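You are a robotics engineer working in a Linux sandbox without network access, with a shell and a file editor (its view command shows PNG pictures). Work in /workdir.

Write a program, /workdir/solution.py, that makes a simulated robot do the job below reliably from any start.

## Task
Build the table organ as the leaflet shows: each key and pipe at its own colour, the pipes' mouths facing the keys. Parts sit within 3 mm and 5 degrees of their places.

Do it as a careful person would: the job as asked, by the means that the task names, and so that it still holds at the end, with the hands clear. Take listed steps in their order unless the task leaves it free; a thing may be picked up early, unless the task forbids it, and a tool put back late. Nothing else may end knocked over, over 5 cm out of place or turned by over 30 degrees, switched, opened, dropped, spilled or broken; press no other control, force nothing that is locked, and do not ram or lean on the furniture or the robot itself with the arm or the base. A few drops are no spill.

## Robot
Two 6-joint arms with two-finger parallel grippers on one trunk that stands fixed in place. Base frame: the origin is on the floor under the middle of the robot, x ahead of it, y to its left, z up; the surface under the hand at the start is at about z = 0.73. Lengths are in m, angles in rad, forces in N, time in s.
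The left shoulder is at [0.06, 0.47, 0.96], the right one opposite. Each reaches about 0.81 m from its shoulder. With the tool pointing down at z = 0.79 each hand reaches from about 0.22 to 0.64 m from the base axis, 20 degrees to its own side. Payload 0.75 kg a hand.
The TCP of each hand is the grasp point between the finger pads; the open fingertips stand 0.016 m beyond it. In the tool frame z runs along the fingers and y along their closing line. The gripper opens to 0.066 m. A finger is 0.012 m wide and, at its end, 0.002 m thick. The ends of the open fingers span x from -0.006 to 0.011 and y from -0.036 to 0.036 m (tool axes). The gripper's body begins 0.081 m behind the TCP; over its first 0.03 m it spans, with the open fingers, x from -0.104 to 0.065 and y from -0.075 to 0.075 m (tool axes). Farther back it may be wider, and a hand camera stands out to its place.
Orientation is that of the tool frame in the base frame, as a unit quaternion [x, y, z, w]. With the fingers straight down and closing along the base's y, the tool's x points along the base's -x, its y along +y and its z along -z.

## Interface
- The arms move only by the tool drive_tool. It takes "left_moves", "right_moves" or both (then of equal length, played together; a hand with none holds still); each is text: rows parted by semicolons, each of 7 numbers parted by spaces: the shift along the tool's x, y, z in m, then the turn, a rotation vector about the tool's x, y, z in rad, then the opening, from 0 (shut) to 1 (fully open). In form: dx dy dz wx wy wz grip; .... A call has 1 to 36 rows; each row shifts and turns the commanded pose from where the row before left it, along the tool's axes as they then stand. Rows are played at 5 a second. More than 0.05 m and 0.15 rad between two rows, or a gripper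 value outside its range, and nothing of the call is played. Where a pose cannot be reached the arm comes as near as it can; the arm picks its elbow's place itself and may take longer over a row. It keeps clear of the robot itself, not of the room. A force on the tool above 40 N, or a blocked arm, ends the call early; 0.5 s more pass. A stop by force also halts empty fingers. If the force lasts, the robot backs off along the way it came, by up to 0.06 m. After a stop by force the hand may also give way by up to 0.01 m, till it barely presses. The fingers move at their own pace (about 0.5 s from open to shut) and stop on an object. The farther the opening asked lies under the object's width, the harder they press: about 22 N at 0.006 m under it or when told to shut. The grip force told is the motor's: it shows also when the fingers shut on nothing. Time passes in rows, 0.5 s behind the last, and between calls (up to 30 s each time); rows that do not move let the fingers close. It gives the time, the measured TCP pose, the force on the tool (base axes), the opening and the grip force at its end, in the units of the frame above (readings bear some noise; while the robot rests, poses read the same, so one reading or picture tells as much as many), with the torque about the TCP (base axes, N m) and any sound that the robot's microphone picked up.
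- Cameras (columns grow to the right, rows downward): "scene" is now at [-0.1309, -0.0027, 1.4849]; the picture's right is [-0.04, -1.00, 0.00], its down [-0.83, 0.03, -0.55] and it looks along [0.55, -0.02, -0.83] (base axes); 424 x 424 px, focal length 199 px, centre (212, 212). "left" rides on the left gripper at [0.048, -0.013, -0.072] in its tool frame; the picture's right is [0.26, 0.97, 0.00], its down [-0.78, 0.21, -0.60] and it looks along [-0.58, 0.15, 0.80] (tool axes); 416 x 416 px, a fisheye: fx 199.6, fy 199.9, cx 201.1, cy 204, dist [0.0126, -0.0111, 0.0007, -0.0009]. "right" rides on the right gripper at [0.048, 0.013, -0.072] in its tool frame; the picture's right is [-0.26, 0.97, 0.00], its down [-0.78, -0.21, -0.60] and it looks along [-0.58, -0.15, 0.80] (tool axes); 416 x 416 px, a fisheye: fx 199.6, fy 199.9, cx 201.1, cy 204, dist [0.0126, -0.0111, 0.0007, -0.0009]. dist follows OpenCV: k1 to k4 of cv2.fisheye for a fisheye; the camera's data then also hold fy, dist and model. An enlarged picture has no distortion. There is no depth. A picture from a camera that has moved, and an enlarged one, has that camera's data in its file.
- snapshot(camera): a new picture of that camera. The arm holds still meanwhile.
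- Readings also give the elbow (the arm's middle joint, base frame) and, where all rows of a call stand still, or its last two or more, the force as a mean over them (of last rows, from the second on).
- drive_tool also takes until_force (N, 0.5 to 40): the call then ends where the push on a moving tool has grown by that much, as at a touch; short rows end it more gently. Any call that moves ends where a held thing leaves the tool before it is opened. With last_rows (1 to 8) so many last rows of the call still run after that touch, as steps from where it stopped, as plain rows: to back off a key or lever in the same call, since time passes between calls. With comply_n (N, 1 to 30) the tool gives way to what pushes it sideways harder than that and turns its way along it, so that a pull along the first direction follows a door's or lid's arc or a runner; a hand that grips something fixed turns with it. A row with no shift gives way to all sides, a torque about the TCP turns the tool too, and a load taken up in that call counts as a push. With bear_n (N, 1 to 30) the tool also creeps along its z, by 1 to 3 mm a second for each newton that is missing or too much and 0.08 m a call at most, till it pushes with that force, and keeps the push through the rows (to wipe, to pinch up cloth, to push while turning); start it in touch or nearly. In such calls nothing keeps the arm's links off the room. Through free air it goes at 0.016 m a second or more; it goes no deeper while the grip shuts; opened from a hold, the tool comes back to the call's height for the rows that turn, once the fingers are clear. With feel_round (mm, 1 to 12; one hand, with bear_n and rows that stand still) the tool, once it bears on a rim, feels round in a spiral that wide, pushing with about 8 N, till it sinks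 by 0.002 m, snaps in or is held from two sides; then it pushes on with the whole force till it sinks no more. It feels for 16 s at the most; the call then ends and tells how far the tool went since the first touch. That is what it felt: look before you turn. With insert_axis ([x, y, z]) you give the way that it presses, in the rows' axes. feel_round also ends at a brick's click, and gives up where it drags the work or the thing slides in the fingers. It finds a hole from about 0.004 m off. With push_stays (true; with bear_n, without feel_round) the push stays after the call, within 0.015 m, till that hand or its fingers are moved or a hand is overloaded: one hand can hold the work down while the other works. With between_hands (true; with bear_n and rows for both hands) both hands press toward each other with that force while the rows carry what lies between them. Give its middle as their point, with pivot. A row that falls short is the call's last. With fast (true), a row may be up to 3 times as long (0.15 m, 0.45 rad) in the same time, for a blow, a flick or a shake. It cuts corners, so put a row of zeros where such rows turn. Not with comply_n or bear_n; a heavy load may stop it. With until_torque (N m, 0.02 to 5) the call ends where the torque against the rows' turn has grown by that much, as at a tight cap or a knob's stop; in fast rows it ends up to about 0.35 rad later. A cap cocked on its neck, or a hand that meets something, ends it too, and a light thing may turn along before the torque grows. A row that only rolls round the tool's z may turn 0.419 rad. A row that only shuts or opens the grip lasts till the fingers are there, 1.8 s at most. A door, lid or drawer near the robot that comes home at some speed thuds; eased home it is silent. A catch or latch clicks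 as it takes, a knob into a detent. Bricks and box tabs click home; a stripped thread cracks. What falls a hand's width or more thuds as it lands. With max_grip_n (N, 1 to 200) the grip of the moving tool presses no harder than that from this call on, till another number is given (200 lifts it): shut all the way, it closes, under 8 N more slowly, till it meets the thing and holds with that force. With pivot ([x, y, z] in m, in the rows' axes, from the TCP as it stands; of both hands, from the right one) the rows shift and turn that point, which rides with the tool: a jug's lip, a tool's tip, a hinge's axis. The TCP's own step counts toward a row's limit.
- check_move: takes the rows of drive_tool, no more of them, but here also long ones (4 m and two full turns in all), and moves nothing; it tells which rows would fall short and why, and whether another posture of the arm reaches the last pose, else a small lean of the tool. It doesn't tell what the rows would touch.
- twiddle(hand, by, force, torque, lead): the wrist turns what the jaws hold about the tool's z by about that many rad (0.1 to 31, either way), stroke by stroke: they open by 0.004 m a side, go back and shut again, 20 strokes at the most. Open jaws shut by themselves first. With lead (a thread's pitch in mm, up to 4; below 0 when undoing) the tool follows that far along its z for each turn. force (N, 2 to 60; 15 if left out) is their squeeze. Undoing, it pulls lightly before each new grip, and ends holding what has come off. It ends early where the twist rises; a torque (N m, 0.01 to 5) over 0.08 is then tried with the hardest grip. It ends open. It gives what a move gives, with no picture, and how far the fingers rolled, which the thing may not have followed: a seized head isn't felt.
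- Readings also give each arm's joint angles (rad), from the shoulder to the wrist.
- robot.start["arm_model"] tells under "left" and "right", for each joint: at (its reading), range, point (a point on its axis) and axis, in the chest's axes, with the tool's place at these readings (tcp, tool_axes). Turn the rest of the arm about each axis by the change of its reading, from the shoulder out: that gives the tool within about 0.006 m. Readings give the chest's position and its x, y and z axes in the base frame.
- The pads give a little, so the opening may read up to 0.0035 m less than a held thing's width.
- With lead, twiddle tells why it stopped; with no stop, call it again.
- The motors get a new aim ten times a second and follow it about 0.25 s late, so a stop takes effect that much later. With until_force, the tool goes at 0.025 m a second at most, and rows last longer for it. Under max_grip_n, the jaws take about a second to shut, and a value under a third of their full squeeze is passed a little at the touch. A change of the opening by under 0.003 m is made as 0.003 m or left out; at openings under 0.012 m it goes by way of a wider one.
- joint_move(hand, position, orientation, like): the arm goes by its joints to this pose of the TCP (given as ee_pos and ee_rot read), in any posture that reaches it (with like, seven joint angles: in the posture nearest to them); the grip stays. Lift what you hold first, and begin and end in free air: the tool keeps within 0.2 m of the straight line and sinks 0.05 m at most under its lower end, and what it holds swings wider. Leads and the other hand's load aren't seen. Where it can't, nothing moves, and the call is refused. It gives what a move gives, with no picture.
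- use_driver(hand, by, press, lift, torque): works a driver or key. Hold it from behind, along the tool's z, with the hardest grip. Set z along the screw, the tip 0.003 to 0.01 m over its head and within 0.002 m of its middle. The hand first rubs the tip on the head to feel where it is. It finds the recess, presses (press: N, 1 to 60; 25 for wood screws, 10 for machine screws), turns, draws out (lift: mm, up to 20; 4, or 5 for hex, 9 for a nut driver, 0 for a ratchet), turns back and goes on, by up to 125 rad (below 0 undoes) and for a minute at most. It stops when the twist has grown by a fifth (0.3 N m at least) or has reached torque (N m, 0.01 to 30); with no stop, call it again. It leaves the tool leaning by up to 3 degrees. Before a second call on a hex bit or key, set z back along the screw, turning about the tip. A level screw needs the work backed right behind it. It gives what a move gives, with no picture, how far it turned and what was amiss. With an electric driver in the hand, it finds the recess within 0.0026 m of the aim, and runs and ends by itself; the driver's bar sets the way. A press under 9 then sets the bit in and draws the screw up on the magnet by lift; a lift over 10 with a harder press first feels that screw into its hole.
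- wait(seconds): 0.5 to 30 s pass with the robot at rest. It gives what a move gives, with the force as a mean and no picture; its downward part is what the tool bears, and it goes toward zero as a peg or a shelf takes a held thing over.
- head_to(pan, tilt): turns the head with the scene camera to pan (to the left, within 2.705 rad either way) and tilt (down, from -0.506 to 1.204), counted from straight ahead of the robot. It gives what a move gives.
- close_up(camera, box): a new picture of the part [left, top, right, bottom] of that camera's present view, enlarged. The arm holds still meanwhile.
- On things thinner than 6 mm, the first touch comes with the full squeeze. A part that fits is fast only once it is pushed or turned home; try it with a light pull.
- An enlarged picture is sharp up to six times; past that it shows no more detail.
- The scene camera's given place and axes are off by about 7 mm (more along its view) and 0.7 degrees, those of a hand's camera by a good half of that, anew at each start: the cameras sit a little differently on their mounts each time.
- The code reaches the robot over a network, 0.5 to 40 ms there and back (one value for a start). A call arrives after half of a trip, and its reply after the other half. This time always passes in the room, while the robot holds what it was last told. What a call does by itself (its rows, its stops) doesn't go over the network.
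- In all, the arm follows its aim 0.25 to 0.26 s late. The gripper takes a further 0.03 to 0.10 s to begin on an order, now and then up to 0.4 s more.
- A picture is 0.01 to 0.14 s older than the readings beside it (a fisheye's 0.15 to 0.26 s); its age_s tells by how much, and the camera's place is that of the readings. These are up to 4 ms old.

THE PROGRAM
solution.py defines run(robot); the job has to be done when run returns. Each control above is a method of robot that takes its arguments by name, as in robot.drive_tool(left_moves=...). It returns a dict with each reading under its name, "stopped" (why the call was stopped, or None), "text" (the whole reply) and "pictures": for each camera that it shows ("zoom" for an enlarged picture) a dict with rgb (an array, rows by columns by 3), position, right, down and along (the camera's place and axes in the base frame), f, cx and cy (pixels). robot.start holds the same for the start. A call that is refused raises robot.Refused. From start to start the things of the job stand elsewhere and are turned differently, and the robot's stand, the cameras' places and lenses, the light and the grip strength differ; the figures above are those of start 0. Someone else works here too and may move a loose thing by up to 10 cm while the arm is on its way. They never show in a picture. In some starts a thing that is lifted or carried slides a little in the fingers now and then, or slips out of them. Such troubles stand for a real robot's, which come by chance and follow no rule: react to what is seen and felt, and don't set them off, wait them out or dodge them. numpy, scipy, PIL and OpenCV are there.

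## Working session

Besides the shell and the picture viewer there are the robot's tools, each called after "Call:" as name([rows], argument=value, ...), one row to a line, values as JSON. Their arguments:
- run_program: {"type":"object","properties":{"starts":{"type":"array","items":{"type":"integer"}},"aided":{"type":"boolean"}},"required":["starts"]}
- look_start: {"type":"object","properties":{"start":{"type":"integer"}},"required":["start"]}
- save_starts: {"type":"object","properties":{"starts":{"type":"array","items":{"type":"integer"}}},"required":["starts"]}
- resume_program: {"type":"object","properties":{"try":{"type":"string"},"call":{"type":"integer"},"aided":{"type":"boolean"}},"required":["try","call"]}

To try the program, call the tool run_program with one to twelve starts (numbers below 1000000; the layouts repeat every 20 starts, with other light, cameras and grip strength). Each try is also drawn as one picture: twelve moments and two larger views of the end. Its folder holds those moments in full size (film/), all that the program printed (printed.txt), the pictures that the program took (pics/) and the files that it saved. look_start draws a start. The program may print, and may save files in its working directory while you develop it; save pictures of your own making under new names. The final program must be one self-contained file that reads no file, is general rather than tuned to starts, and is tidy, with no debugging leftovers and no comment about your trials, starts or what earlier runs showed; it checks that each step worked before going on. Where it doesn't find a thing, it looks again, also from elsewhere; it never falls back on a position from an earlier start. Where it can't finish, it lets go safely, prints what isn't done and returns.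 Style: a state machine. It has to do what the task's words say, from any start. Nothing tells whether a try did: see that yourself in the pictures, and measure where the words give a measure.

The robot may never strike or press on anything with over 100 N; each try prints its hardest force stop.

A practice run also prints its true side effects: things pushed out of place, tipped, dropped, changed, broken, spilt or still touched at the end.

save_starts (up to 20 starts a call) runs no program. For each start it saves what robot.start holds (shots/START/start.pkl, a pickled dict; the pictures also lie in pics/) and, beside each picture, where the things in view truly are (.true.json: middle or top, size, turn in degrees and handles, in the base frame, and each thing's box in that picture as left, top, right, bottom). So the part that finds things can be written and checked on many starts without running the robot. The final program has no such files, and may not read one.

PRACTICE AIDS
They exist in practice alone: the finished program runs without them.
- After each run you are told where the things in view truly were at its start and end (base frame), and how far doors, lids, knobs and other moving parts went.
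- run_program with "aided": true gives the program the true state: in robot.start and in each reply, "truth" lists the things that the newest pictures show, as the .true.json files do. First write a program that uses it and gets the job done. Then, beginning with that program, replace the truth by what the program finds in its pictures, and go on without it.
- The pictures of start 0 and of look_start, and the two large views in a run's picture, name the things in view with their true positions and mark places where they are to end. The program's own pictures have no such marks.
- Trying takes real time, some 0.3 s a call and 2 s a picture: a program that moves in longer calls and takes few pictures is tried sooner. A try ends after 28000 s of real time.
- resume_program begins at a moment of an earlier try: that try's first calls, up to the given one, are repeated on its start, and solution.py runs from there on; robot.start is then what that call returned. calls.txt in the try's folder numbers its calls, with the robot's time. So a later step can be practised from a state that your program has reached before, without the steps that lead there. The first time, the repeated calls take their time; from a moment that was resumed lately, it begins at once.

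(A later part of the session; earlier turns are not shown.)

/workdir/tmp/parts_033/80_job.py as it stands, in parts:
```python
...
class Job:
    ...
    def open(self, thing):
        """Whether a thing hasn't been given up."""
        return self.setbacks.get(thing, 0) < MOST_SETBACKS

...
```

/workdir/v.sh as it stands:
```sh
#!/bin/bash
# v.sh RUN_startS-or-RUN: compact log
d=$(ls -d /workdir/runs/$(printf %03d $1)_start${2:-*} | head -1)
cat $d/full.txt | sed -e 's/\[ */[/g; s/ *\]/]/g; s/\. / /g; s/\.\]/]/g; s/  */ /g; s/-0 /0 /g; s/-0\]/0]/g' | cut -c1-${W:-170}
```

```bash
cd /workdir && cat v2.sh && cat dev/debug.py && cat t45.py && ./v2.sh 33 177 | cut -c1-200 | tail -50
```

```text
#!/bin/bash
# v2.sh RUN START: terse log
W=400 /workdir/v.sh $1 $2 | grep -vE "^ [0-9]+ \[|onchest.*[0-9] $" | sed -E 's/ q\[[^]]*\]//g; s/ cost/ c/g; s/tip//g; s/right \[/R[/g; s/left \[/L[/g; s/; the commanded pose.*//; s/ x\[[^]]* (-?)[0-9.]+\]/ x\1/g; s/gap/g/g; s/joint_move it found.*//; s/ off \[.*//' | cut -c1-${W:-130}


# ======== development only
import pickle, time, traceback, os, warnings
warnings.filterwarnings("ignore",message="Gimbal")
np.set_printoptions(suppress=True,linewidth=220,precision=2)
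DBG={'n':0,'moves':[],'truth':{},'fits':[],'calls':0,'t':0,'pic':0}
def _tw(t):
    n=t['name']; w=n.split(); T=flat(*t['centre'],t['yaw']*DEG)
    if 'chest' in n: return 'chest',T@shift(z=.027),t['tilt']
    if 'rail' in n: return 'key rail',T@shift(z=-.0185),t['tilt']
    if 'rack' in n: return 'pipe rack',T@shift(z=-.02),t['tilt']
    if w[-1]=='key': return w[0]+' key',T@shift(z=-.008),t['tilt']
    if w[-1]=='pipe' and w[0] in COLOURS: return w[0]+' pipe',T@shift(0,.0015,-PIPE_HEIGHTS[COLOURS.index(w[0])]/2e3),t['tilt']
    return n,T,t['tilt']
class Spy:
    def __init__(s,r): s.r=r; s.start=r.start; s.Refused=r.Refused
    def __getattr__(s,n):
        def f(**k):
            DBG['calls']+=1
            try: r=getattr(s.r,n)(**k)
            except s.Refused as e: print('  REFUSED',DBG['calls'],n,str(e)[:200]); DBG['calls']-=1; raise
            DBG['t']=r.get('t',DBG['t']); DBG['reply']=r
            if r.get('pictures'): DBG['pic']=DBG['calls']
            if r.get('stopped'): print('  STOPPED',DBG['calls'],n,r['stopped'])
            if n in('joint_move','drive_tool') and any(w in r['text'].lower() for w in('thud','short','click','heard')): print('  TEXT',DBG['calls'],r['text'][:260].replace('\n',' '))
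            if 'truth' in r: DBG['truth']={a:(b,c) for a,b,c in map(_tw,r['truth'])}
            return r
        return f
def _wrap(cls,name,after):
    old=getattr(cls,name)
    def new(*a,**k):
        r=old(*a,**k); after(r,*a,**k); return r
    setattr(cls,name,new)
_old_note=Arm.note
def _note(s,reply):
    b=s.read; r=_old_note(s,reply); DBG['moves'].append((s.side,s.command.copy(),b,s.read.copy(),s.part is not None,DBG['calls'],reply[s.side+'_contact_force'])); return r
Arm.note=_note
_old_locate=locate
def locate(view,shape,T,cov,cover,tries=2):
    f=_old_locate(view,shape,T,cov,cover,tries); DBG['last']=(T,cov,cover,f.T.copy(),f.share,f.found); return f
def _measured(r,scene,view,thing,*a,**k):
    T,cov,cover,Tf,share,found=DBG['last']
    DBG['fits'].append(dict(pic=DBG['pic'],name=thing.name,T0=T,cov=cov,cover=(cover.T.astype('f4'),cover.half.astype('f4')),T=Tf,share=share,found=found,cam=view.T,ok=r is not None,truth=DBG['truth'].get(thing.name),white=scene.white))
    if r is None and DBG.get('loud') and found>=20 and share>.3: print('   nofit',DBG['pic'],thing.name,'%.2f'%share,found)
_wrap(Scene,'measure',_measured)
def _sighted(D,w,arm):
    p=arm.part; home=min(p.homes,key=lambda H:apart(H,D)[1]); m=(apply(D,p.feet)-apply(home,p.feet))*1e3; F=DBG['fits'][-4:]; tr=''
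    if p.name in DBG['truth'] and 'chest' in DBG['truth']: tr='true %s'%((inv(DBG['truth']['chest'][0])@DBG['truth'][p.name][0]@inv(home))[:3,3]*0+(apply(inv(DBG['truth']['chest'][0])@DBG['truth'][p.name][0],p.feet.mean(0))-apply(home,p.feet.mean(0)))*1e3).round(0)
    print('   %d'%DBG['pic'],m[0].round(1),m[1].round(1),'rot',(to_twist(inv(home)@D)[3:]/DEG).round(1),' '.join('%.2f'%f['share'] for f in F),tr)
_wrap(Worker,'sight_over_chest',_sighted)
def _desc(h): 
    g=h.grasp.T; return '%s tip%s z%s x%s q%s gap%.0f cost%.2f'%(h.arm.side,(apply(g,FINGERTIP)*1e3).round(0),g[:3,2].round(1),g[:3,0].round(1),h.qs[0].round(1),h.gap*1e3,h.cost)
_wrap(Planner,'first_hold',lambda h,s,p,*a:print('[%d %.0fs] %s:'%(DBG['calls'],DBG['t'],p.name),_desc(h)))
_wrap(Planner,'next_holds',lambda hs,s,a:print('  next [%d]'%DBG['calls'],' | '.join(_desc(h) for h in hs)))
_wrap(Planner,'pull',lambda r,s:r and print('pull [%d]'%DBG['calls'],_desc(r[0]),(r[1].T-r[0].T)[:2,3]*1e3))
_wrap(Planner,'aside_hold',lambda h,s,p,k:print('aside [%d]'%DBG['calls'],p.name,_desc(h)))
_wrap(Worker,'set_down',lambda r,w,a,k:print('  set down [%d]'%DBG['calls'],a.T[:3,3]*1e3))
_wrap(Worker,'close_on',lambda r,w,h,p,*a:print('  closed [%d] w%.1f'%(DBG['calls'],h.arm.width*1e3),'off',(to_twist(inv(h.grasp.T)@r)/np.r_[[MM]*3,[DEG]*3]).round(1)))
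_wrap(Worker,'calibrate',lambda r,w:print('calibrated [%d]'%DBG['calls'],[(a.offset*1e3).round(0) for a in w.scene.arms],[(to_twist(inv(CAMERA_MOUNTS[a.side])@a.mount)*1e3).round(1) for a in w.scene.arms],(to_twist(w.scene.head_error)*1e3).round(1),w.scene.chest.T[:2,3]*1e3,round(yaw_of(w.scene.chest.T)/DEG,1)))
_wrap(Worker,'straighten',lambda r,w,h,p:print('  straightened [%d]'%DBG['calls'],p.name,_desc(h)))
_old_slid=slid
def slid(view,shape,fit,cov,cover):
    o=_old_slid(view,shape,fit,cov,cover)
    if apart(o.T,fit.T)[0]>.005: print('  SLID',DBG['pic'],'%.0fmm %.2f/%d -> %.2f/%d'%(apart(o.T,fit.T)[0]*1e3,fit.share,fit.found,o.share,o.found))
    return o
def _verified(r,job):
    p=job.part; H=p.home_near(p.seat); print('  SEATED [%d]'%DBG['calls'],p.name,(to_twist(inv(H)@p.seat)/np.r_[[MM]*3,[DEG]*3]).round(1),'%.2f'%DBG['fits'][-1]['share'])
def _found(r,w,view,p):
    D=r[1]
    F=DBG['fits'][-2:]
    print('   onchest %d'%DBG['pic'],p.name,None if D is None else (to_twist(inv(p.home_near(D))@D)/np.r_[[MM]*3,[DEG]*3]).round(1),' '.join('%.2f/%d'%(f['share'],f['found']) for f in F),'' if D is not None and in_place(p,D) else 'BAD')
_wrap(Worker,'find_on_chest',_found)
_wrap(Job,'survey',lambda r,j:print('survey [%d] missing'%DBG['calls'],[t.name for t in j.scene.missing()],'chest',j.scene.chest.T[:2,3]*1e3,'%.1f'%(yaw_of(j.scene.chest.T)/DEG)))
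_wrap(Job,'look_around',lambda r,j:print('looked [%d] missing'%DBG['calls'],[t.name for t in j.scene.missing()]))
def _skip(r,j,robot):
    for i,p in enumerate(j.scene.parts):
        if i not in TODO: j.setbacks[p]=MOST_SETBACKS
_wrap(Job,'__init__',_skip)
_wrap(Job,'count',lambda r,j,t:isinstance(t,(Trouble,str)) or traceback.print_exc(file=__import__('sys').stdout))
_wrap(Scene,'identify',lambda r,sc,v,t,*a,**k:np.allclose(r,np.eye(4)) or print('  TWIN',DBG['pic'],t.name,(to_twist(r)[3:]/DEG).round(0),t.support))
_wrap(Scene,'discover',lambda r,sc,v,t,f:t.handled and print('  found',DBG['pic'],t.name,(t.T[:3,3]*1e3).round(0),(Rotation.from_matrix(t.T[:3,:3]).as_euler('ZXY')/DEG).round(0),'%.2f'%f.share,t.support))
_wrap(Worker,'near_view',lambda v,w,p:print('  near',DBG['pic'],p.name,'facing %.2f'%p.front.facing(inv(v.T)@p.T,Boxes()).mean()))
_wrap(Worker,'examine',lambda r,w,p:print('  examined',p.name,p.support))
TODO=range(18)
QUIET=True
_old_run=run
def run(robot):
    import sys,io
    t=time.time(); out=sys.stdout; DBG['loud']=1; sys.stdout=open('full.txt','w',buffering=1)
    try: _old_run(Spy(robot))
    except Exception: traceback.print_exc(file=__import__('sys').stdout)
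    pickle.dump({k:DBG[k] for k in('moves','fits')},open('log.pkl','wb')); print('real %.0fs cpu %.0fs'%(time.time()-t,time.process_time()))
    sys.stdout.close(); sys.stdout=out; txt=open('full.txt').read().splitlines()
    print('\n'.join([l[:150] for l in txt[:-3] if l.startswith(('Setback','Traceback'))][:12]+[l[:200] for l in txt[-2:-1]]))
import sys
A=sys.argv[1:]; ims=[]
for a in A:
    r,n=a.split(':'); n=int(n); sys.argv=['',r]
    exec(open('show.py').read().split("if __name__")[0])
    ims.append(np.hstack([loadpic(picfile(k))['rgb'] for k in(n-2,n-1,n)]))
im=np.vstack(ims); save('tmp/show.png',cv2.resize(im,None,fx=1300/im.shape[1],fy=1300/im.shape[1],interpolation=cv2.INTER_AREA))
looked [847] missing ['key rail']
[855 805s] pipe rack: R[36 0 29] z[0.3 0 -1] x g16 c0.12
 closed [869] w30.9
 next [873] R[36 0 29] z[0.3 0 -1] x g14 c0.62
[916 856s] green pipe: L[0 0 151] z[0 0 -1] x g16 c0.13
 closed [932] w22.4
 next [935] L[0 0 150] z[0 0 -1] x g14 c0.03 | R[0 6 75] z[0 1 0] x g14 c0.00
 closed [956] w22.4
 next [965] R[0 7 76] z[0 1 0] x g14 c0.27 | L[0 0 136] z[0.9 0 -0.4] x g14 c0.00
 closed [985] w22.4
 next [992] L[0 0 134] z[0.9 0 -0.4] x g14 c0.83
[1019 974s] yellow pipe: L[0 0 158] z[0 0 -1] x g16 c0.05
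 closed [1034] w23.2
 next [1037] L[-1 0 158] z[0 0 -1] x g14 c0.05 | R[0 6 75] z[0 1 0] x g14 c0.00
 closed [1059] w23.2
 next [1067] R[0 7 74] z[0 1 0] x g14 c0.31 | L[0 0 120] z[0.8 0 -0.6] x g14 c0.00
 closed [1088] w23.2
 next [1096] L[0 0 120] z[0.8 0 -0.6] x g14 c0.72
 REFUSED 1098 
 REFUSED 1099 
[1130 1087s] orange pipe: L[0 0 178] z[0.9 0 -0.4] x g16 c0.48
 closed [1144] w23.9
 next [1147] L[0 0 178] z[0.9 0 -0.4] x g14 c0.84
[1174 1125s] red pipe: L[0 0 151] z[0.6 0 -0.8] x- g16 c0.29
 closed [1188] w24.8
 next [1191] L[1 0 151] z[0.6 0 -0.8] x- g14 c0.76
[1223 1169s] teal pipe: L[0 0 140] z[0.3 0 -0.9] x g16 c0.09
 closed [1237] w21.7
 next [1240] L[0 0 139] z[0.3 0 -0.9] x g14 c0.58 | R[0 0 100] z[-0.8 0 -0.6] x g14 c0.00
 closed [1262] w21.6
 next [1271] R[1 0 101] z[-0.8 0 -0.6] x g14 c0.63
[1293 1254s] blue pipe: L[0 0 129] z[0.3 0 -0.9] x- g16 c0.09
 closed [1311] w20.9
 next [1314] L[0 0 129] z[0.3 0 -0.9] x- g14 c0.43 | R[0 0 89] z[-0.9 0 -0.4] x g14 c0.00
 REFUSED 1316 
 closed [1341] w20.9
 next [1349] R[1 0 90] z[-0.9 0 -0.4] x g14 c0.76
[1378 1343s] purple pipe: L[0 0 118] z[0.3 0 -0.9] x g16 c0.12
 closed [1396] w20.0
 next [1399] L[-1 0 119] z[0.3 0 -0.9] x g14 c0.46 | R[0 0 79] z[-0.8 0 -0.6] x g14 c0.00
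 closed [1421] w20.2
 next [1430] R[-1 0 78] z[-0.8 0 -0.6] x g14 c0.61
[1454 1418s] pink pipe: L[0 0 114] z[0.3 0 -0.9] x g16 c0.10
 closed [1470] w19.2
 next [1473] L[0 0 113] z[0.3 0 -0.9] x g14 c0.46 | R[0 0 74] z[-0.8 0 -0.6] x g14 c0.00
 closed [1498] w19.3
 next [1505] R[0 0 73] z[-0.8 0 -0.6] x g14 c0.63
 REFUSED 1508 
Not in place: key rail.
real 1741s cpu 229s
```

```bash
cd /workdir && python t45.py 33.177:528 && python -c "
from PIL import Image
print(Image.open('tmp/show.png').size)"
```

```text
(1300, 433)
```

View /workdir/tmp/show.png

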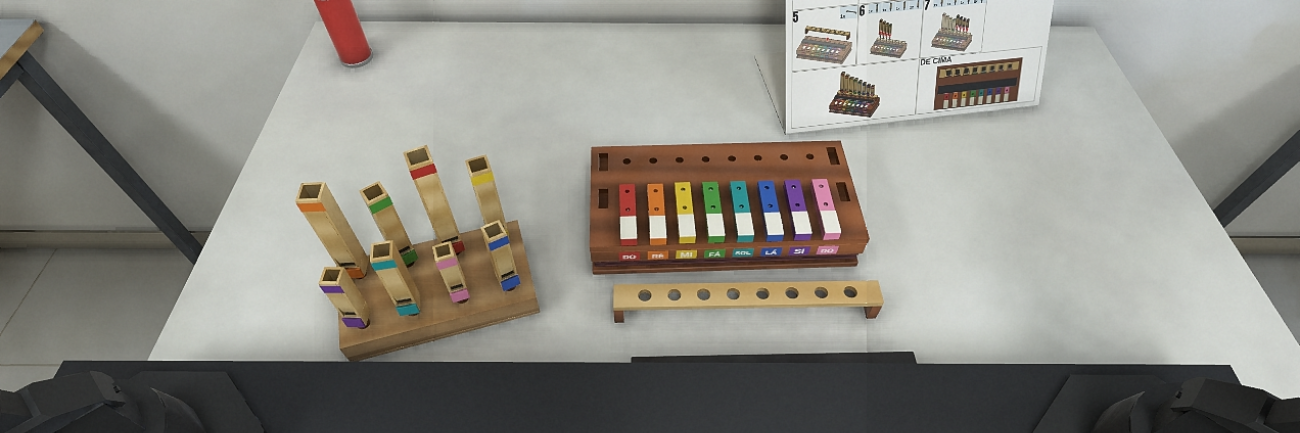

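```bash
cd /workdir && grep -n -E "rail" runs/033_start177/full.txt | head -30 | cut -c1-200; cat show.py
```

```text
92:[510 452s] key rail: right tip[ 0.  0. 23.] z[ 0.  0. -1.] x[-1.  0.  0.] q[ 1.1  0.6  1.8  0.   0.8 -0.5] gap16 cost0.16
93:Setback: the key rail isn't where it was.
94:survey [528] missing ['key rail'] chest [ 443.66 -101.32] -87.7
95:looked [562] missing ['key rail']
96:Setback: the key rail isn't to be seen.
97:survey [569] missing ['key rail'] chest [ 443.66 -101.31] -87.7
98:looked [603] missing ['key rail']
99:Setback: the key rail isn't to be seen.
100:   nofit 610 key rail 0.47 82
101:   nofit 610 key rail 0.46 78
102:survey [610] missing ['key rail'] chest [ 443.66 -101.3 ] -87.7
103:looked [643] missing ['key rail']
104:Setback: the key rail isn't to be seen.
105:   nofit 650 key rail 0.45 81
106:   nofit 650 key rail 0.47 87
107:survey [650] missing ['key rail'] chest [ 443.66 -101.29] -87.7
108:   nofit 658 key rail 0.43 20
109:looked [684] missing ['key rail']
110:Setback: the key rail isn't to be seen.
111:survey [691] missing ['key rail'] chest [ 443.66 -101.3 ] -87.7
112:looked [724] missing ['key rail']
113:Setback: the key rail isn't to be seen.
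114:survey [731] missing ['key rail'] chest [ 443.66 -101.29] -87.7
115:   nofit 735 key rail 0.48 44
116:   nofit 735 key rail 0.48 43
117:   nofit 739 key rail 0.42 20
118:   nofit 766 key rail 0.47 44
119:   nofit 766 key rail 0.32 25
120:   nofit 766 key rail 0.33 24
121:looked [766] missing ['key rail']
exec(open('lib.py').read())
import os
_a=sys.argv[1].split('.'); run=sorted(glob.glob('runs/%03d_start%s'%(int(_a[0]),_a[1] if len(_a)>1 else '*')))[0]; L=pickle.load(open(run+'/log.pkl','rb'))
TH={t.name:t for t in make_parts()+[make_chest(),make_stand()]}
_pc=[int(l.split()[0]) for l in open(run+'/calls.txt') if l.split()[-1] in('snapshot','close_up')]
_pf=[f for f in sorted(glob.glob(run+'/pics/*.png'),key=lambda f:int(os.path.basename(f).split('_')[0])) if not os.path.basename(f).startswith('000')]
assert len(_pc)==len(_pf),(len(_pc),len(_pf))
def picfile(n): return _pf[_pc.index(n)]
def viewof(n):
    f=picfile(n); cam=os.path.basename(f)[:-4].split('_')[1]; cam='scene' if cam=='zoom' else cam
    return View(loadpic(f),L['fits'][0]['white'][cam])
if __name__=='__main__':
    ims=[];names=[]
    for n in map(int,sys.argv[2].split(',')):
        v=viewof(n); F=[f for f in L['fits'] if f['pic']==n]; s=832/v.image.shape[0]
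        ims.append(overlay(v,[(TH[f['name']].shape,f['T'],Boxes(*f['cover'])) for f in F],s)); names.append('%d '%n+' '.join('%s %.2f'%(f['name'][:7],f['share']) for f in F))
    c=int(sys.argv[3]) if len(sys.argv)>3 else min(3,len(ims))
    save('tmp/show.png',grid(ims,c,min(832,1500//c),names))
```

```bash
cd /workdir && awk '$1>=515 && $1<=563 && /snapshot/' runs/033_start177/calls.txt | head -20; python show.py 33.177 $(awk '$1>=515 && $1<=563 && /snapshot/{printf "%s%s",s,$1; s=","}' runs/033_start177/calls.txt) 4; cat parts/10_geometry.py | sed -n 1,173p
```

```text
518 463.9 s snapshot
519 464.1 s snapshot
532 476.4 s snapshot
536 480.0 s snapshot
540 483.3 s snapshot
544 487.1 s snapshot
547 489.5 s snapshot
550 491.6 s snapshot
559 502.0 s snapshot
562 504.8 s snapshot
# ---------------------------------------------------------------- poses

MM = 0.001
DEG = np.pi / 180
X, Y, Z = np.eye(3)


def Rx(a):
    c, s = np.cos(a), np.sin(a)
    return np.array([[1, 0, 0], [0, c, -s], [0, s, c]])


def Ry(a):
    c, s = np.cos(a), np.sin(a)
    return np.array([[c, 0, s], [0, 1, 0], [-s, 0, c]])


def Rz(a):
    c, s = np.cos(a), np.sin(a)
    return np.array([[c, -s, 0], [s, c, 0], [0, 0, 1]])


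def pose(R=np.eye(3), p=(0, 0, 0)):
    T = np.eye(4)
    T[:3, :3], T[:3, 3] = R, p
    return T


def shift(x=0.0, y=0.0, z=0.0):
    return pose(p=(x, y, z))


def raised(T, height):
    return shift(z=height) @ T


def inv(T):
    return pose(T[:3, :3].T, -T[:3, :3].T @ T[:3, 3])


def apply(T, points):
    return np.asarray(points) @ T[:3, :3].T + T[:3, 3]


def skew(v):
    return np.array([[0, -v[2], v[1]], [v[2], 0, -v[0]], [-v[1], v[0], 0]])


def from_twist(xi):
    """The pose for a shift xi[:3] and a rotation vector xi[3:]."""
    return pose(cv2.Rodrigues(np.asarray(xi[3:], float))[0], xi[:3])


def to_twist(T):
    return np.r_[T[:3, 3], Rotation.from_matrix(T[:3, :3]).as_rotvec()]


def adjoint(T):
    """Maps a small twist in T's own frame to the frame that T is given in."""
    A = np.zeros((6, 6))
    A[:3, :3] = A[3:, 3:] = T[:3, :3]
    A[:3, 3:] = skew(T[:3, 3]) @ T[:3, :3]
    return A


def spread(lengths, angles):
    """A pose covariance from standard deviations in mm and degrees."""
    return np.diag(np.r_[np.broadcast_to(lengths, 3) * MM, np.broadcast_to(angles, 3) * DEG] ** 2)


def carried(cov, T):
    """A pose covariance, expressed in the frame T instead of its own."""
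    A = adjoint(inv(T))
    return A @ cov @ A.T


def widened(info, cov):
    """What is left of some information about a pose when noise with the spread cov is added."""
    return np.linalg.solve(np.eye(6) + info @ cov, info)


def yaw_of(T):
    return np.arctan2(T[1, 0], T[0, 0])


def tilt_of(T):
    return np.arccos(np.clip(T[2, 2], -1, 1))


def wrap(a):
    return (a + np.pi) % (2 * np.pi) - np.pi


def flat(x, y, z, yaw):
    return pose(Rz(yaw), (x, y, z))


def levelled(T, z):
    return flat(T[0, 3], T[1, 3], z, yaw_of(T))


def between(A, B, t):
    return A @ from_twist(t * to_twist(inv(A) @ B))


def apart(A, B):
    """Distance and angle between two poses."""
    xi = to_twist(inv(A) @ B)
    return np.linalg.norm(xi[:3]), np.linalg.norm(xi[3:])


class Boxes:
    """A set of oriented boxes: poses of their middles and half sizes."""

    def __init__(self, poses=(), halves=()):
        self.T = np.array(poses, float).reshape(-1, 4, 4)
        self.half = np.array(halves, float).reshape(-1, 3)

    @staticmethod
    def of(*corners):
        lo, hi = np.array(corners, float).transpose(1, 0, 2)
        return Boxes([pose(p=c) for c in (lo + hi) / 2], np.abs(hi - lo) / 2)

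    def __add__(self, other):
        return Boxes(np.concatenate([self.T, other.T]), np.concatenate([self.half, other.half]))

    def moved(self, T):
        return Boxes(T @ self.T, self.half)

    def grown(self, margin):
        return Boxes(self.T, self.half + margin)

    def local(self, points):
        return (points[None] - self.T[:, None, :3, 3]) @ self.T[:, :3, :3]

    def only(self, keep):
        return Boxes(self.T[keep], self.half[keep])

    def distances(self, point):
        return np.linalg.norm(np.maximum(np.abs(self.local(point[None])[:, 0]) - self.half, 0), axis=1)

    def clearance(self, points, limit=0.05):
        """The least distance from the points to the boxes (negative inside), up to limit."""
        lo, hi = points.min(0), points.max(0)
        reach = np.einsum("nij,nj->ni", np.abs(self.T[:, :3, :3]), self.half) + limit
        close = self.only(((self.T[:, :3, 3] + reach > lo) & (self.T[:, :3, 3] - reach < hi)).all(1))
        if not len(close.T):
            return limit
        d = np.abs(close.local(points)) - close.half[:, None]
        deepest = d.max(2).min()
        if deepest <= 0 or deepest > limit:
            return min(deepest, limit)
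        return min(limit, np.sqrt((np.maximum(d, 0) ** 2).sum(2).min()))

    def hide(self, points):
        """Which points the boxes hide from the origin."""
        if not len(self.T):
            return np.zeros(len(points), bool)
        eye = self.local(np.zeros((1, 3)))
        ray = self.local(points) - eye
        ray[np.abs(ray) < 1e-9] = 1e-9
        a, b = (-self.half[:, None] - eye) / ray, (self.half[:, None] - eye) / ray
        enter, leave = np.minimum(a, b).max(2), np.maximum(a, b).min(2)
        return ((enter < leave) & (enter < 1) & (leave > 0)).any(0)

    def surface(self, step):
        """Points on the boxes' faces."""
        out = []
        for T, half in zip(self.T, self.half):
            ticks = [np.linspace(-1, 1, int(np.ceil(2 * h / step)) + 1) for h in half]
            grid = np.stack(np.meshgrid(*ticks), -1).reshape(-1, 3)
            out.append(apply(T, grid[np.abs(grid).max(1) > 0.999] * half))
        return np.vstack(out)
```

View /workdir/tmp/show.png

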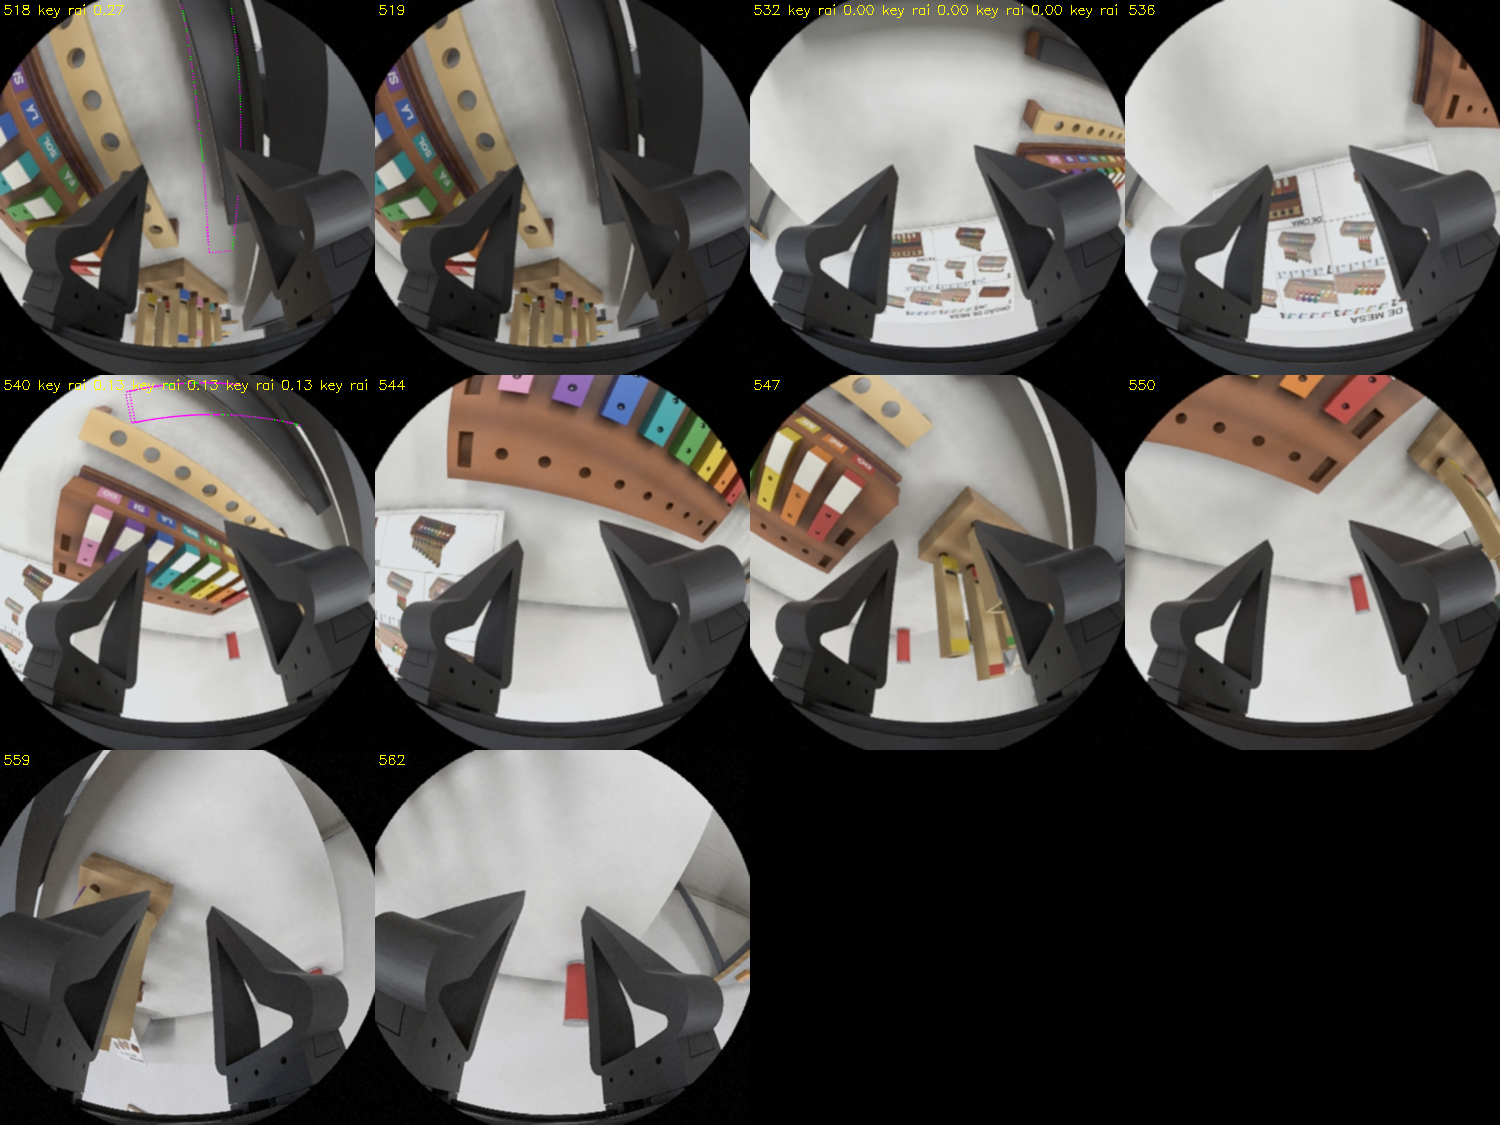

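```bash
cd /workdir && cat parts/00_head.py parts/15_build.py && cat f2.py lib.py && sed -n 1,60p mock.py
```

```text
"""Builds the table organ in the leaflet's order: keys, key rail, pipe rack, tall pipes, short pipes.

The head camera finds the parts. The hand cameras measure each part against the fingers and against
the chest, so that the soft arms are steered by what is seen. The job runs as a state machine.
"""
from copy import copy
from functools import cache
from itertools import permutations, product

import cv2
import numpy as np
from scipy.optimize import least_squares
from scipy.spatial.transform import Rotation
# ---------------------------------------------------------------- the robot's build

TABLE = 0.73
SIDES = {"left": -1.0, "right": 1.0}
JOINTS = [0, 1, 3, 4, 5, 6]
LOWEST = np.array([-1.2, -1.3, 0.52, -2.85, -1.65, -2.85])
HIGHEST = np.array([2.2, 1.14, 2.7, 2.85, 2.0, 2.85])
RESERVE = np.array([0.2, 0.055, 0.2, 0.1, 0.13, 0.1])
UPPER_ARM, FOREARM, HAND = np.array([0.06, 0, 0.3]), 0.3, 0.2
DOWN = np.diag([-1.0, 1.0, -1.0])
FULL_OPENING = 66 * MM
FINGERTIP = np.array([3.8, 0, 16]) * MM
CAMERA_MOUNTS = {
    "left": pose(Rotation.from_rotvec([-0.5437, -0.4184, 1.2642]).as_matrix(), np.array([48.3, -12.8, -72.5]) * MM),
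    "right": pose(Rotation.from_rotvec([-0.4476, -0.5823, 1.7596]).as_matrix(), np.array([48.3, 12.8, -72.5]) * MM),
}
HAND_BODY = Boxes.of(*MM * np.array([
    [(-21, -75, -107), (21, 75, -81)], [(21, -32, -108), (65, 32, -81)], [(42, -22, -81), (58, 22, -73)],
    [(-50, -38, -145), (25, 38, -107)], [(-122, -25, -145), (-50, 25, -99)], [(-28, -38, -232), (28, 38, -145)]]))
HAND_POINTS = HAND_BODY.surface(0.024)
LIMB_RADIUS = 0.042


def shoulder_of(side):
    return np.array([0.06, -0.47 * SIDES[side], 0.96])


def chain(side, q):
    """The elbow, the wrist and the tool's pose at the joint angles q."""
    s = SIDES[side]
    base = Rz(s * q[0])
    forearm = base @ Ry(q[1] + q[2])
    elbow = shoulder_of(side) + base @ Ry(q[1]) @ UPPER_ARM
    wrist = elbow + FOREARM * forearm[:, 2]
    R = forearm @ Rz(s * q[3]) @ Ry(q[4]) @ Rz(s * q[5])
    return elbow, wrist, pose(R, wrist + HAND * R[:, 2])


def tool_at(side, q):
    return chain(side, q)[2]


def outreach(q):
    """How far the wrist is ahead of the first joint's axis. On that axis, a pose doesn't tell the joint's angle."""
    return (Ry(q[1]) @ UPPER_ARM)[0] + FOREARM * np.sin(q[1] + q[2])


def postures(side, T):
    """Joint angles for the tool pose T with the elbow up, for both ways to turn the wrist."""
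    s, upper = SIDES[side], np.linalg.norm(UPPER_ARM)
    w = T[:3, 3] - HAND * T[:3, 2] - shoulder_of(side)
    span = np.sqrt(w @ w)
    if not 0.05 < span < upper + FOREARM:
        return []
    heading, slope = np.arctan2(w[1], w[0]), np.arccos(w[2] / span)
    lift = slope - np.arccos((upper ** 2 + span ** 2 - FOREARM ** 2) / (2 * upper * span))
    lift -= np.arctan2(UPPER_ARM[0], UPPER_ARM[2])
    reach = slope + np.arccos((FOREARM ** 2 + span ** 2 - upper ** 2) / (2 * FOREARM * span))
    M = (Rz(heading) @ Ry(reach)).T @ T[:3, :3]
    bend = np.arccos(min(max(M[2, 2], -1), 1))
    return [np.array([s * heading, lift, reach - lift, s * np.arctan2(g * M[1, 2], g * M[0, 2]), g * bend,
                      s * np.arctan2(g * M[2, 1], -g * M[2, 0])]) for g in (1, -1)]


def finger_section(depth):
    """A finger's extent in x and, from its tip's inner face, in y, at a depth behind the tip (mm)."""
    return max(-1.5 - 0.38 * depth, -30), 9 + 0.22 * depth + 9 * (depth > 50), 0.09 * depth, min(2.8 + 0.41 * depth, 27)


FINGER_DEPTHS = np.array([0, 4, 8, 13, 18, 24, 31, 40, 50, 60, 72, 84, 97])


def finger_points(opening):
    """Points on the surface of both fingers, in the tool frame."""
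    return np.vstack([(FINGER_SURFACE + Y * opening / 2) * (1, side, 1) for side in (-1, 1)])


def finger_track(opening, length):
    """The fingers' points, and those that their tips pass on the way in."""
    points = finger_points(opening)
    tips = points[points[:, 2] > 0.011]
    return np.vstack([points] + [tips - Z * back for back in np.linspace(0, length, 6)[1:]])


def finger_boxes(opening):
    ends = FINGER_SLICES + Y * opening / 2
    return Boxes.of(*ends, *ends * (1, -1, 1))


def finger_model():
    points, slices = [], []
    for near, far in zip(FINGER_DEPTHS, FINGER_DEPTHS[1:]):
        x0, x1, y0, y1 = finger_section(near)
        points += [(x, y, 16 - near) for x in (x0, (x0 + x1) / 2, x1) for y in (y0, y1)]
        x0, x1, y0, y1 = finger_section((near + far) / 2)
        slices.append([(x0, y0, 16 - far), (x1, y1, 16 - near)])
    return np.array(points) * MM, np.array(slices) * MM


FINGER_SURFACE, FINGER_SLICES = finger_model()
exec(open('lib.py').read())
class FR:
    def __init__(s,n): s.start=pickle.load(open(f'shots/{n}/start.pkl','rb'))
def world(s):
    w=Worker(FR(s)); sc=w.scene; t={}
    for f in glob.glob(f'shots/{s}/pics/*.true.json'):
        d=json.load(open(f)); d=d if isinstance(d,list) else d.get('things',d)
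        for x in d: t[x['name']]=x
    W=truthposes(t.values()); P=sc.parts; sc.chest.T=levelled(W['organ wind chest'],.796); P[8].T=levelled(W['black key rail'],.73); P[9].T=levelled(W['pipe rack board'],.73)
    for i,c in enumerate(COLOURS): P[i].T=levelled(W[c+' organ key'],.73) if c+' organ key' in W else None
    a,b=W['orange lipped organ pipe'][:3,3],W['yellow lipped organ pipe'][:3,3]; d=b-a; sc.stand.T=flat(*((a+b)/2)[:2],0.73,np.arctan2(d[1],d[0]))@shift(y=-0.0355)
    for c,(x,y) in dict(orange=(-87,37),green=(-29,37),red=(29,37),yellow=(87,37),purple=(-87,-37),teal=(-29,-37),pink=(29,-37),blue=(87,-37)).items():
        n=c+' lipped organ pipe'; P[10+COLOURS.index(c)].T=flat(*apply(sc.stand.T,[x*MM,y*MM,.006]),yaw_of(W[n]) if n in W else yaw_of(sc.stand.T))
    sc.clutter=Boxes()
    for a in sc.arms: a.read=posture_for(a.side,[pose(DOWN,np.array(PARKING)*(1,-SIDES[a.side],1))])[1][0]
    return w
if __name__=='__main__':
  for s in map(int,sys.argv[1:]):
    w=world(s); sc=w.scene; row=[]; t0=time.time(); worst=0
    for p in sc.parts:
        if p.T is None: row.append('?'); continue
        A=w.planner.picks(p); B=w.planner.places(p,sc.arms,p.square); c=('p' if not A else '')+('X' if not B else '')
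        if not c:
            h=w.planner.first_hold(p); c='L' if h.grasp.leans else '.' if any(b.arm is h.arm and b.grasp is h.grasp.square for b in B) else 'h'; worst=max(worst,B[0].cost,A[0].cost)
        row.append(c); p.T=sc.chest.T@p.homes[0]; p.seat=p.homes[0]
    print('%2d'%s,sc.chest.T[:2,3].round(2),'%4d'%(yaw_of(sc.chest.T)/DEG),''.join(row[:8]),''.join(row[8:10]),''.join(row[10:]),'stand',sc.stand.T[:2,3].round(2),int(yaw_of(sc.stand.T)/DEG),'worst %.1f %.0fs'%(worst,time.time()-t0),flush=True)
import numpy as np, cv2, pickle, json, glob, time, sys
from scipy.spatial.transform import Rotation
for _f in sorted(glob.glob('/workdir/parts/*.py')):
    exec(compile(open(_f).read(),_f,'exec'))
np.set_printoptions(suppress=True,linewidth=200)
J6=[0,1,3,4,5,6]
def loadpic(p):
    d=json.load(open(p[:-4]+'.json')); d['rgb']=cv2.imread(p)[...,::-1].copy(); return d
def save(n,im): cv2.imwrite(n,np.ascontiguousarray(im[...,::-1]))
def rgb8(v,g=1.0): return (255*np.clip(v.image*0.8,0,1)**g).astype(np.uint8)
def grid(ims,cols,h=424,names=None):
    ims=[np.ascontiguousarray(cv2.resize(i,(int(round(i.shape[1]*h/i.shape[0])),h),interpolation=cv2.INTER_AREA if i.shape[0]>h else cv2.INTER_CUBIC)) for i in ims]
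    w=max(i.shape[1] for i in ims); ims=[np.pad(i,((0,0),(0,w-i.shape[1]),(0,0))) for i in ims]
    for i,n in zip(ims,names or []): cv2.putText(i,str(n),(3,14),0,0.45,(255,255,0),1)
    while len(ims)%cols: ims.append(np.zeros_like(ims[0]))
    return np.vstack([np.hstack(ims[i:i+cols]) for i in range(0,len(ims),cols)])
def rectify(v,M,xr,yr,res,z=0,g=1.0):
    Xg,Yg=np.meshgrid(np.arange(xr[0],xr[1],res),np.arange(yr[1],yr[0],-res))
    uv=v.project(apply(M,np.stack([Xg,Yg,np.full_like(Xg,z)],-1))).astype(np.float32)
    return cv2.remap(rgb8(v,g),uv[...,0],uv[...,1],cv2.INTER_CUBIC)
def ruled(im,xr,yr,res,step=10):
    im=np.ascontiguousarray(im); o=im.copy()
    for x in range(int(np.ceil(xr[0]*1e3/step))*step,int(xr[1]*1e3),step):
        u=int(round((x/1e3-xr[0])/res)); cv2.line(o,(u,0),(u,im.shape[0]),(0,255,255))
        if x%(2*step)==0: cv2.putText(im,str(x),(u-10,12),0,0.38,(0,0,255)); cv2.putText(o,str(x),(u-10,12),0,0.38,(0,0,255))
    for y in range(int(np.ceil(yr[0]*1e3/step))*step,int(yr[1]*1e3),step):
        u=int(round((yr[1]-y/1e3)/res)); cv2.line(o,(0,u),(im.shape[1],u),(0,255,255))
        if y%(2*step)==0: cv2.putText(im,str(y),(2,u+3),0,0.38,(0,0,255)); cv2.putText(o,str(y),(2,u+3),0,0.38,(0,0,255))
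    return (im*0.8+o*0.2).astype(np.uint8)
def rr(v,M,xr,yr,res,step=10,g=1.0):
    xr=np.array(xr)*MM; yr=np.array(yr)*MM; return ruled(rectify(v,M,xr,yr,res*MM,0,g),xr,yr,res*MM,step)
def readT(r,h): return pose(Rotation.from_quat(r[h+'_ee_rot']).as_matrix(),r[h+'_ee_pos'])
def overlay(v,items,s=2,im=None):
    if im is None: im=cv2.resize(rgb8(v,0.8),None,fx=s,fy=s,interpolation=cv2.INTER_CUBIC)
    for it in items:
        shape,T=it[:2]; cover=it[2] if len(it)>2 else Boxes()
        line=Outline(v,shape,T,cover)
        if len(line.points)<2: continue
        off,q,sh=edge_offsets(v,line,1.2)
        for u,o,qq,h in zip(line.uv,off,q,sh):
            col=(0,255,0) if (qq>0.2 and abs(o)<1) else (0,128,255) if h else (255,0,255)
            cv2.circle(im,tuple(np.round(((u+0.5)*s-0.5)*4).astype(int)),4,col,-1,cv2.LINE_AA,2)
    return im
def truthposes(t): return {x['name']:flat(*x['centre'],x['yaw']*DEG) for x in t}
def ba(make,params,views,free=None,iters=5,reach=1.5,prior=3.0,verbose=True):
    """views: list of [view,T,cover,(T0,cov)]; make(**params)->Shape"""
    params=dict(params); free=free or list(params)
    for it in range(iters):
        S=make(**params); dS=[]
        for k in free:
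            for e in (1e-4,-1e-4):
                S2=make(**{**params,k:params[k]+e})
                if len(S2.points)==len(S.points): break
            dS.append((S2.points-S.points)/e)
        H=np.eye(len(free))/prior**2; g=np.zeros(len(free)); res=[]
        for V in views:
            v,T,cover=V[:3]; T0,cov=V[3] if len(V)>3 else (T,spread(20,10))
            V[1]=T=refine(v,S,T,T0,cov,cover,reaches=(2.5,reach) if it==0 else (reach,)).T
            line=Outline(v,S,T,cover)
            if len(line.points)<8: continue
            off,q,_=edge_offsets(v,line,reach); J=edge_jacobian(v,line,T)
            w=np.clip(2*q-0.2,0,1)*np.where(line.grazing,0.2,1); off=np.where(w>0,off,0); w=w/(1+(off/0.7)**2)**2/0.36
            P=np.stack([(J[:,:3]*d[line.index]).sum(1) for d in dS],1)
            st=np.linalg.inv(cov); A=np.linalg.inv(J.T@(J*w[:,None])+st); B=J.T@(P*w[:,None])
            H+=P.T@(P*w[:,None])-B.T@A@B; g+=P.T@(w*off)-B.T@A@(J.T@(w*off)-st@to_twist(inv(T0)@T)); res+=list(off[w>0.5])
        d=np.linalg.solve(H,g)
        for k,x in zip(free,d): params[k]+=x
    sd=np.sqrt(np.diag(np.linalg.inv(H)))
    if verbose: print(' '.join('%s=%.2f(%.2f)'%(k,params[k],s) for k,s in zip(free,sd)),'rms %.3f n %d'%(np.std(res),len(res)))
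    return params
# kinematic stand-in for the robot: python mock.py [-v] [slip=p] [move=p] layout[:seed]...
exec(open('f2.py').read().split("if __name__")[0])
import io,contextlib,traceback
FRICTION=FRICTION*0; FRICTION_PER_LOAD=FRICTION*0; SAG_PER_LOAD=FRICTION*0; READING_STEP=0
OPT=dict(slip=0.,move=0.,lean=.1,jam=.05)
class Mock:
    class Refused(Exception): pass
    def __init__(s,n,seed):
        Mock.now=s; s.n=n; s.rng=np.random.default_rng(seed*100+n); w=world(n); s.W=w.scene; s.start=w.robot.start; s.calls=0; s.hits={}; s.events=[]
        s.q={a:np.array(s.start[a+'_joint angles'])[JOINTS] for a in SIDES}; s.w={a:.066 for a in SIDES}; s.held={a:None for a in SIDES}
        s.T={t.name:t for t in [s.W.chest,s.W.stand]+s.W.parts}; s.moved=False; s.order=[]
        for p in s.W.parts:
            while p.T is None: s.scatter(p,np.array([.4,-.35]),.1,True)
    def ev(s,t): s.events.append(t); print('   ## %d %s'%(s.calls,t))
    def reply(s,stopped=None):
        s.calls+=1; r={'stopped':stopped,'text':''}
        for a in SIDES: r[a+'_joint angles']=np.insert(s.q[a],2,0); r[a+'_gripper_width']=s.w[a]
        return r
    def others(s,*but): return sum((t.boxes() for t in s.T.values() if t not in but),DECK)
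    def scatter(s,p,xy,sd,rest=False):
        for k in range(3000):
            r=p.rests[0] if rest or p.kind!='pipe' and s.rng.random()<.35 else p.falls[s.rng.integers(len(p.falls))]
            yaw=yaw_of(p.T)+s.rng.normal(0,.3+k/300) if p.T is not None and p.kind=='bridge' else s.rng.uniform(-4,4)
            T=flat(*xy+s.rng.normal(0,sd*(1+k/100),2),TABLE,yaw)@r.T@shift(*-p.surface.mean(0)*(r.axis is Z)); P=apply(T,p.surface)
            if P[:,0].min()>.25 and P[:,0].max()<.72 and np.abs(P[:,1]).max()<.55 and s.others(p).clearance(P)>.002 and p.shape.boxes.moved(T).clearance(apply(s.W.chest.T,s.W.chest.surface))>0: p.T=T; return
    def setq(s,a,q):
        s.q[a]=q; T=tool_at(a,q); h=s.held[a]; o='left' if a=='right' else 'right'
        if h and h[0].name=='chest':
            c=h[0]; hd=apply(h[1],FINGERTIP); st=(apply(T,FINGERTIP)-apply(c.T,hd))*[1,1,0]; s.W.put(c,trailed(c.T,hd,st))
        elif h: h[0].T=T@inv(h[1])
        mine=[h[0]] if h else []; pts=np.vstack([HAND_POINTS,finger_points(s.w[a])])
        for t in s.T.values():
            if t in mine or t.T is None: continue
            d=min(t.boxes().clearance(apply(T,pts),.01),t.boxes().clearance(np.linspace(*chain(a,q)[:2],11),.06)-LIMB_RADIUS)
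            if t.name=='chest' and s.w[a]<.0185 and not h and abs(s.w[a]-.0176)<.001: d+=.012
            if h and h[0].name!='chest' and t.name not in('chest','pipe stand','pipe rack'): d=min(d,t.boxes().clearance(apply(h[0].T,h[0].surface),.01))
            if d<-.002: s.hit(a,t.name,d)
        d=arm_room(a,q,pts,arm_boxes(o,s.q[o],s.w[o])+FIXTURES+DECK,.01)
        if d<-.002: s.hit(a,'robot',d)
    def hit(s,a,n,d):
        k=(a,n,s.calls//10)
        if k not in s.hits: s.ev('HIT %s %s %.0f'%(a,n,d*1e3))
        s.hits[k]=d
    def slip(s,a):
        h=s.held[a]
        if h and h[0].name!='chest' and not all(s.held.values()) and h[0].T[2,3]>.77 and s.rng.random()<OPT['slip'] and sum('slip' in e for e in s.events)<3:
            s.held[a]=None; s.w[a]=0.; s.scatter(h[0],apply(h[0].T,h[0].surface).mean(0)[:2],.025); s.ev('slip '+h[0].name); print('      lies at',apply(h[0].T,h[0].surface).mean(0).round(3),'in chest',apply(inv(s.W.chest.T)@h[0].T,h[0].surface).mean(0).round(3),'axes',h[0].T[:3,:3].T.round(1).tolist()); return 'left the tool'
    def joint_move(s,hand,position,orientation,like):
        a,b=s.q[hand],np.array(like)[JOINTS]
        if not s.moved and s.rng.random()<OPT['move'] and np.abs(a-b).max()>.3:
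            c=[t for t in s.T.values() if getattr(t,'seat',None) is None and getattr(t,'kind','')!='pipe' and t is not s.W.stand and not any(h and h[0] is t for h in s.held.values()) and not s.W.riders(t)]
            for k in range(200 if c else 0):
                t=c[s.rng.integers(len(c))]; T=shift(*s.rng.uniform(-.07,.07,2))@t.T@flat(0,0,0,s.rng.normal(0,.2)); P=apply(T,t.surface)
                if P[:,0].min()>.25 and P[:,0].max()<.74 and (s.others(t)+sum((arm_boxes(x,s.q[x],.066) for x in SIDES),arm_boxes(hand,b,.066))).clearance(P)>.012: t.T=T; s.moved=True; s.ev('moved '+t.name); break
        for t in np.linspace(0,1,int(np.abs(b-a).max()/.08)+2)[1:]: s.setq(hand,a+t*(b-a))
        return s.reply(s.slip(hand))
    def drive_tool(s,**k):
        (a,txt),=k.items(); a=a[:-6]; T=tool_at(a,s.q[a]); rows=[np.array(r.split(),float) for r in txt.split(';')]
        if len(rows)>36 or any(np.linalg.norm(r[:3])>.05 or np.linalg.norm(r[3:6])>.15 for r in rows): raise s.Refused('rows')
        for r in rows:
```

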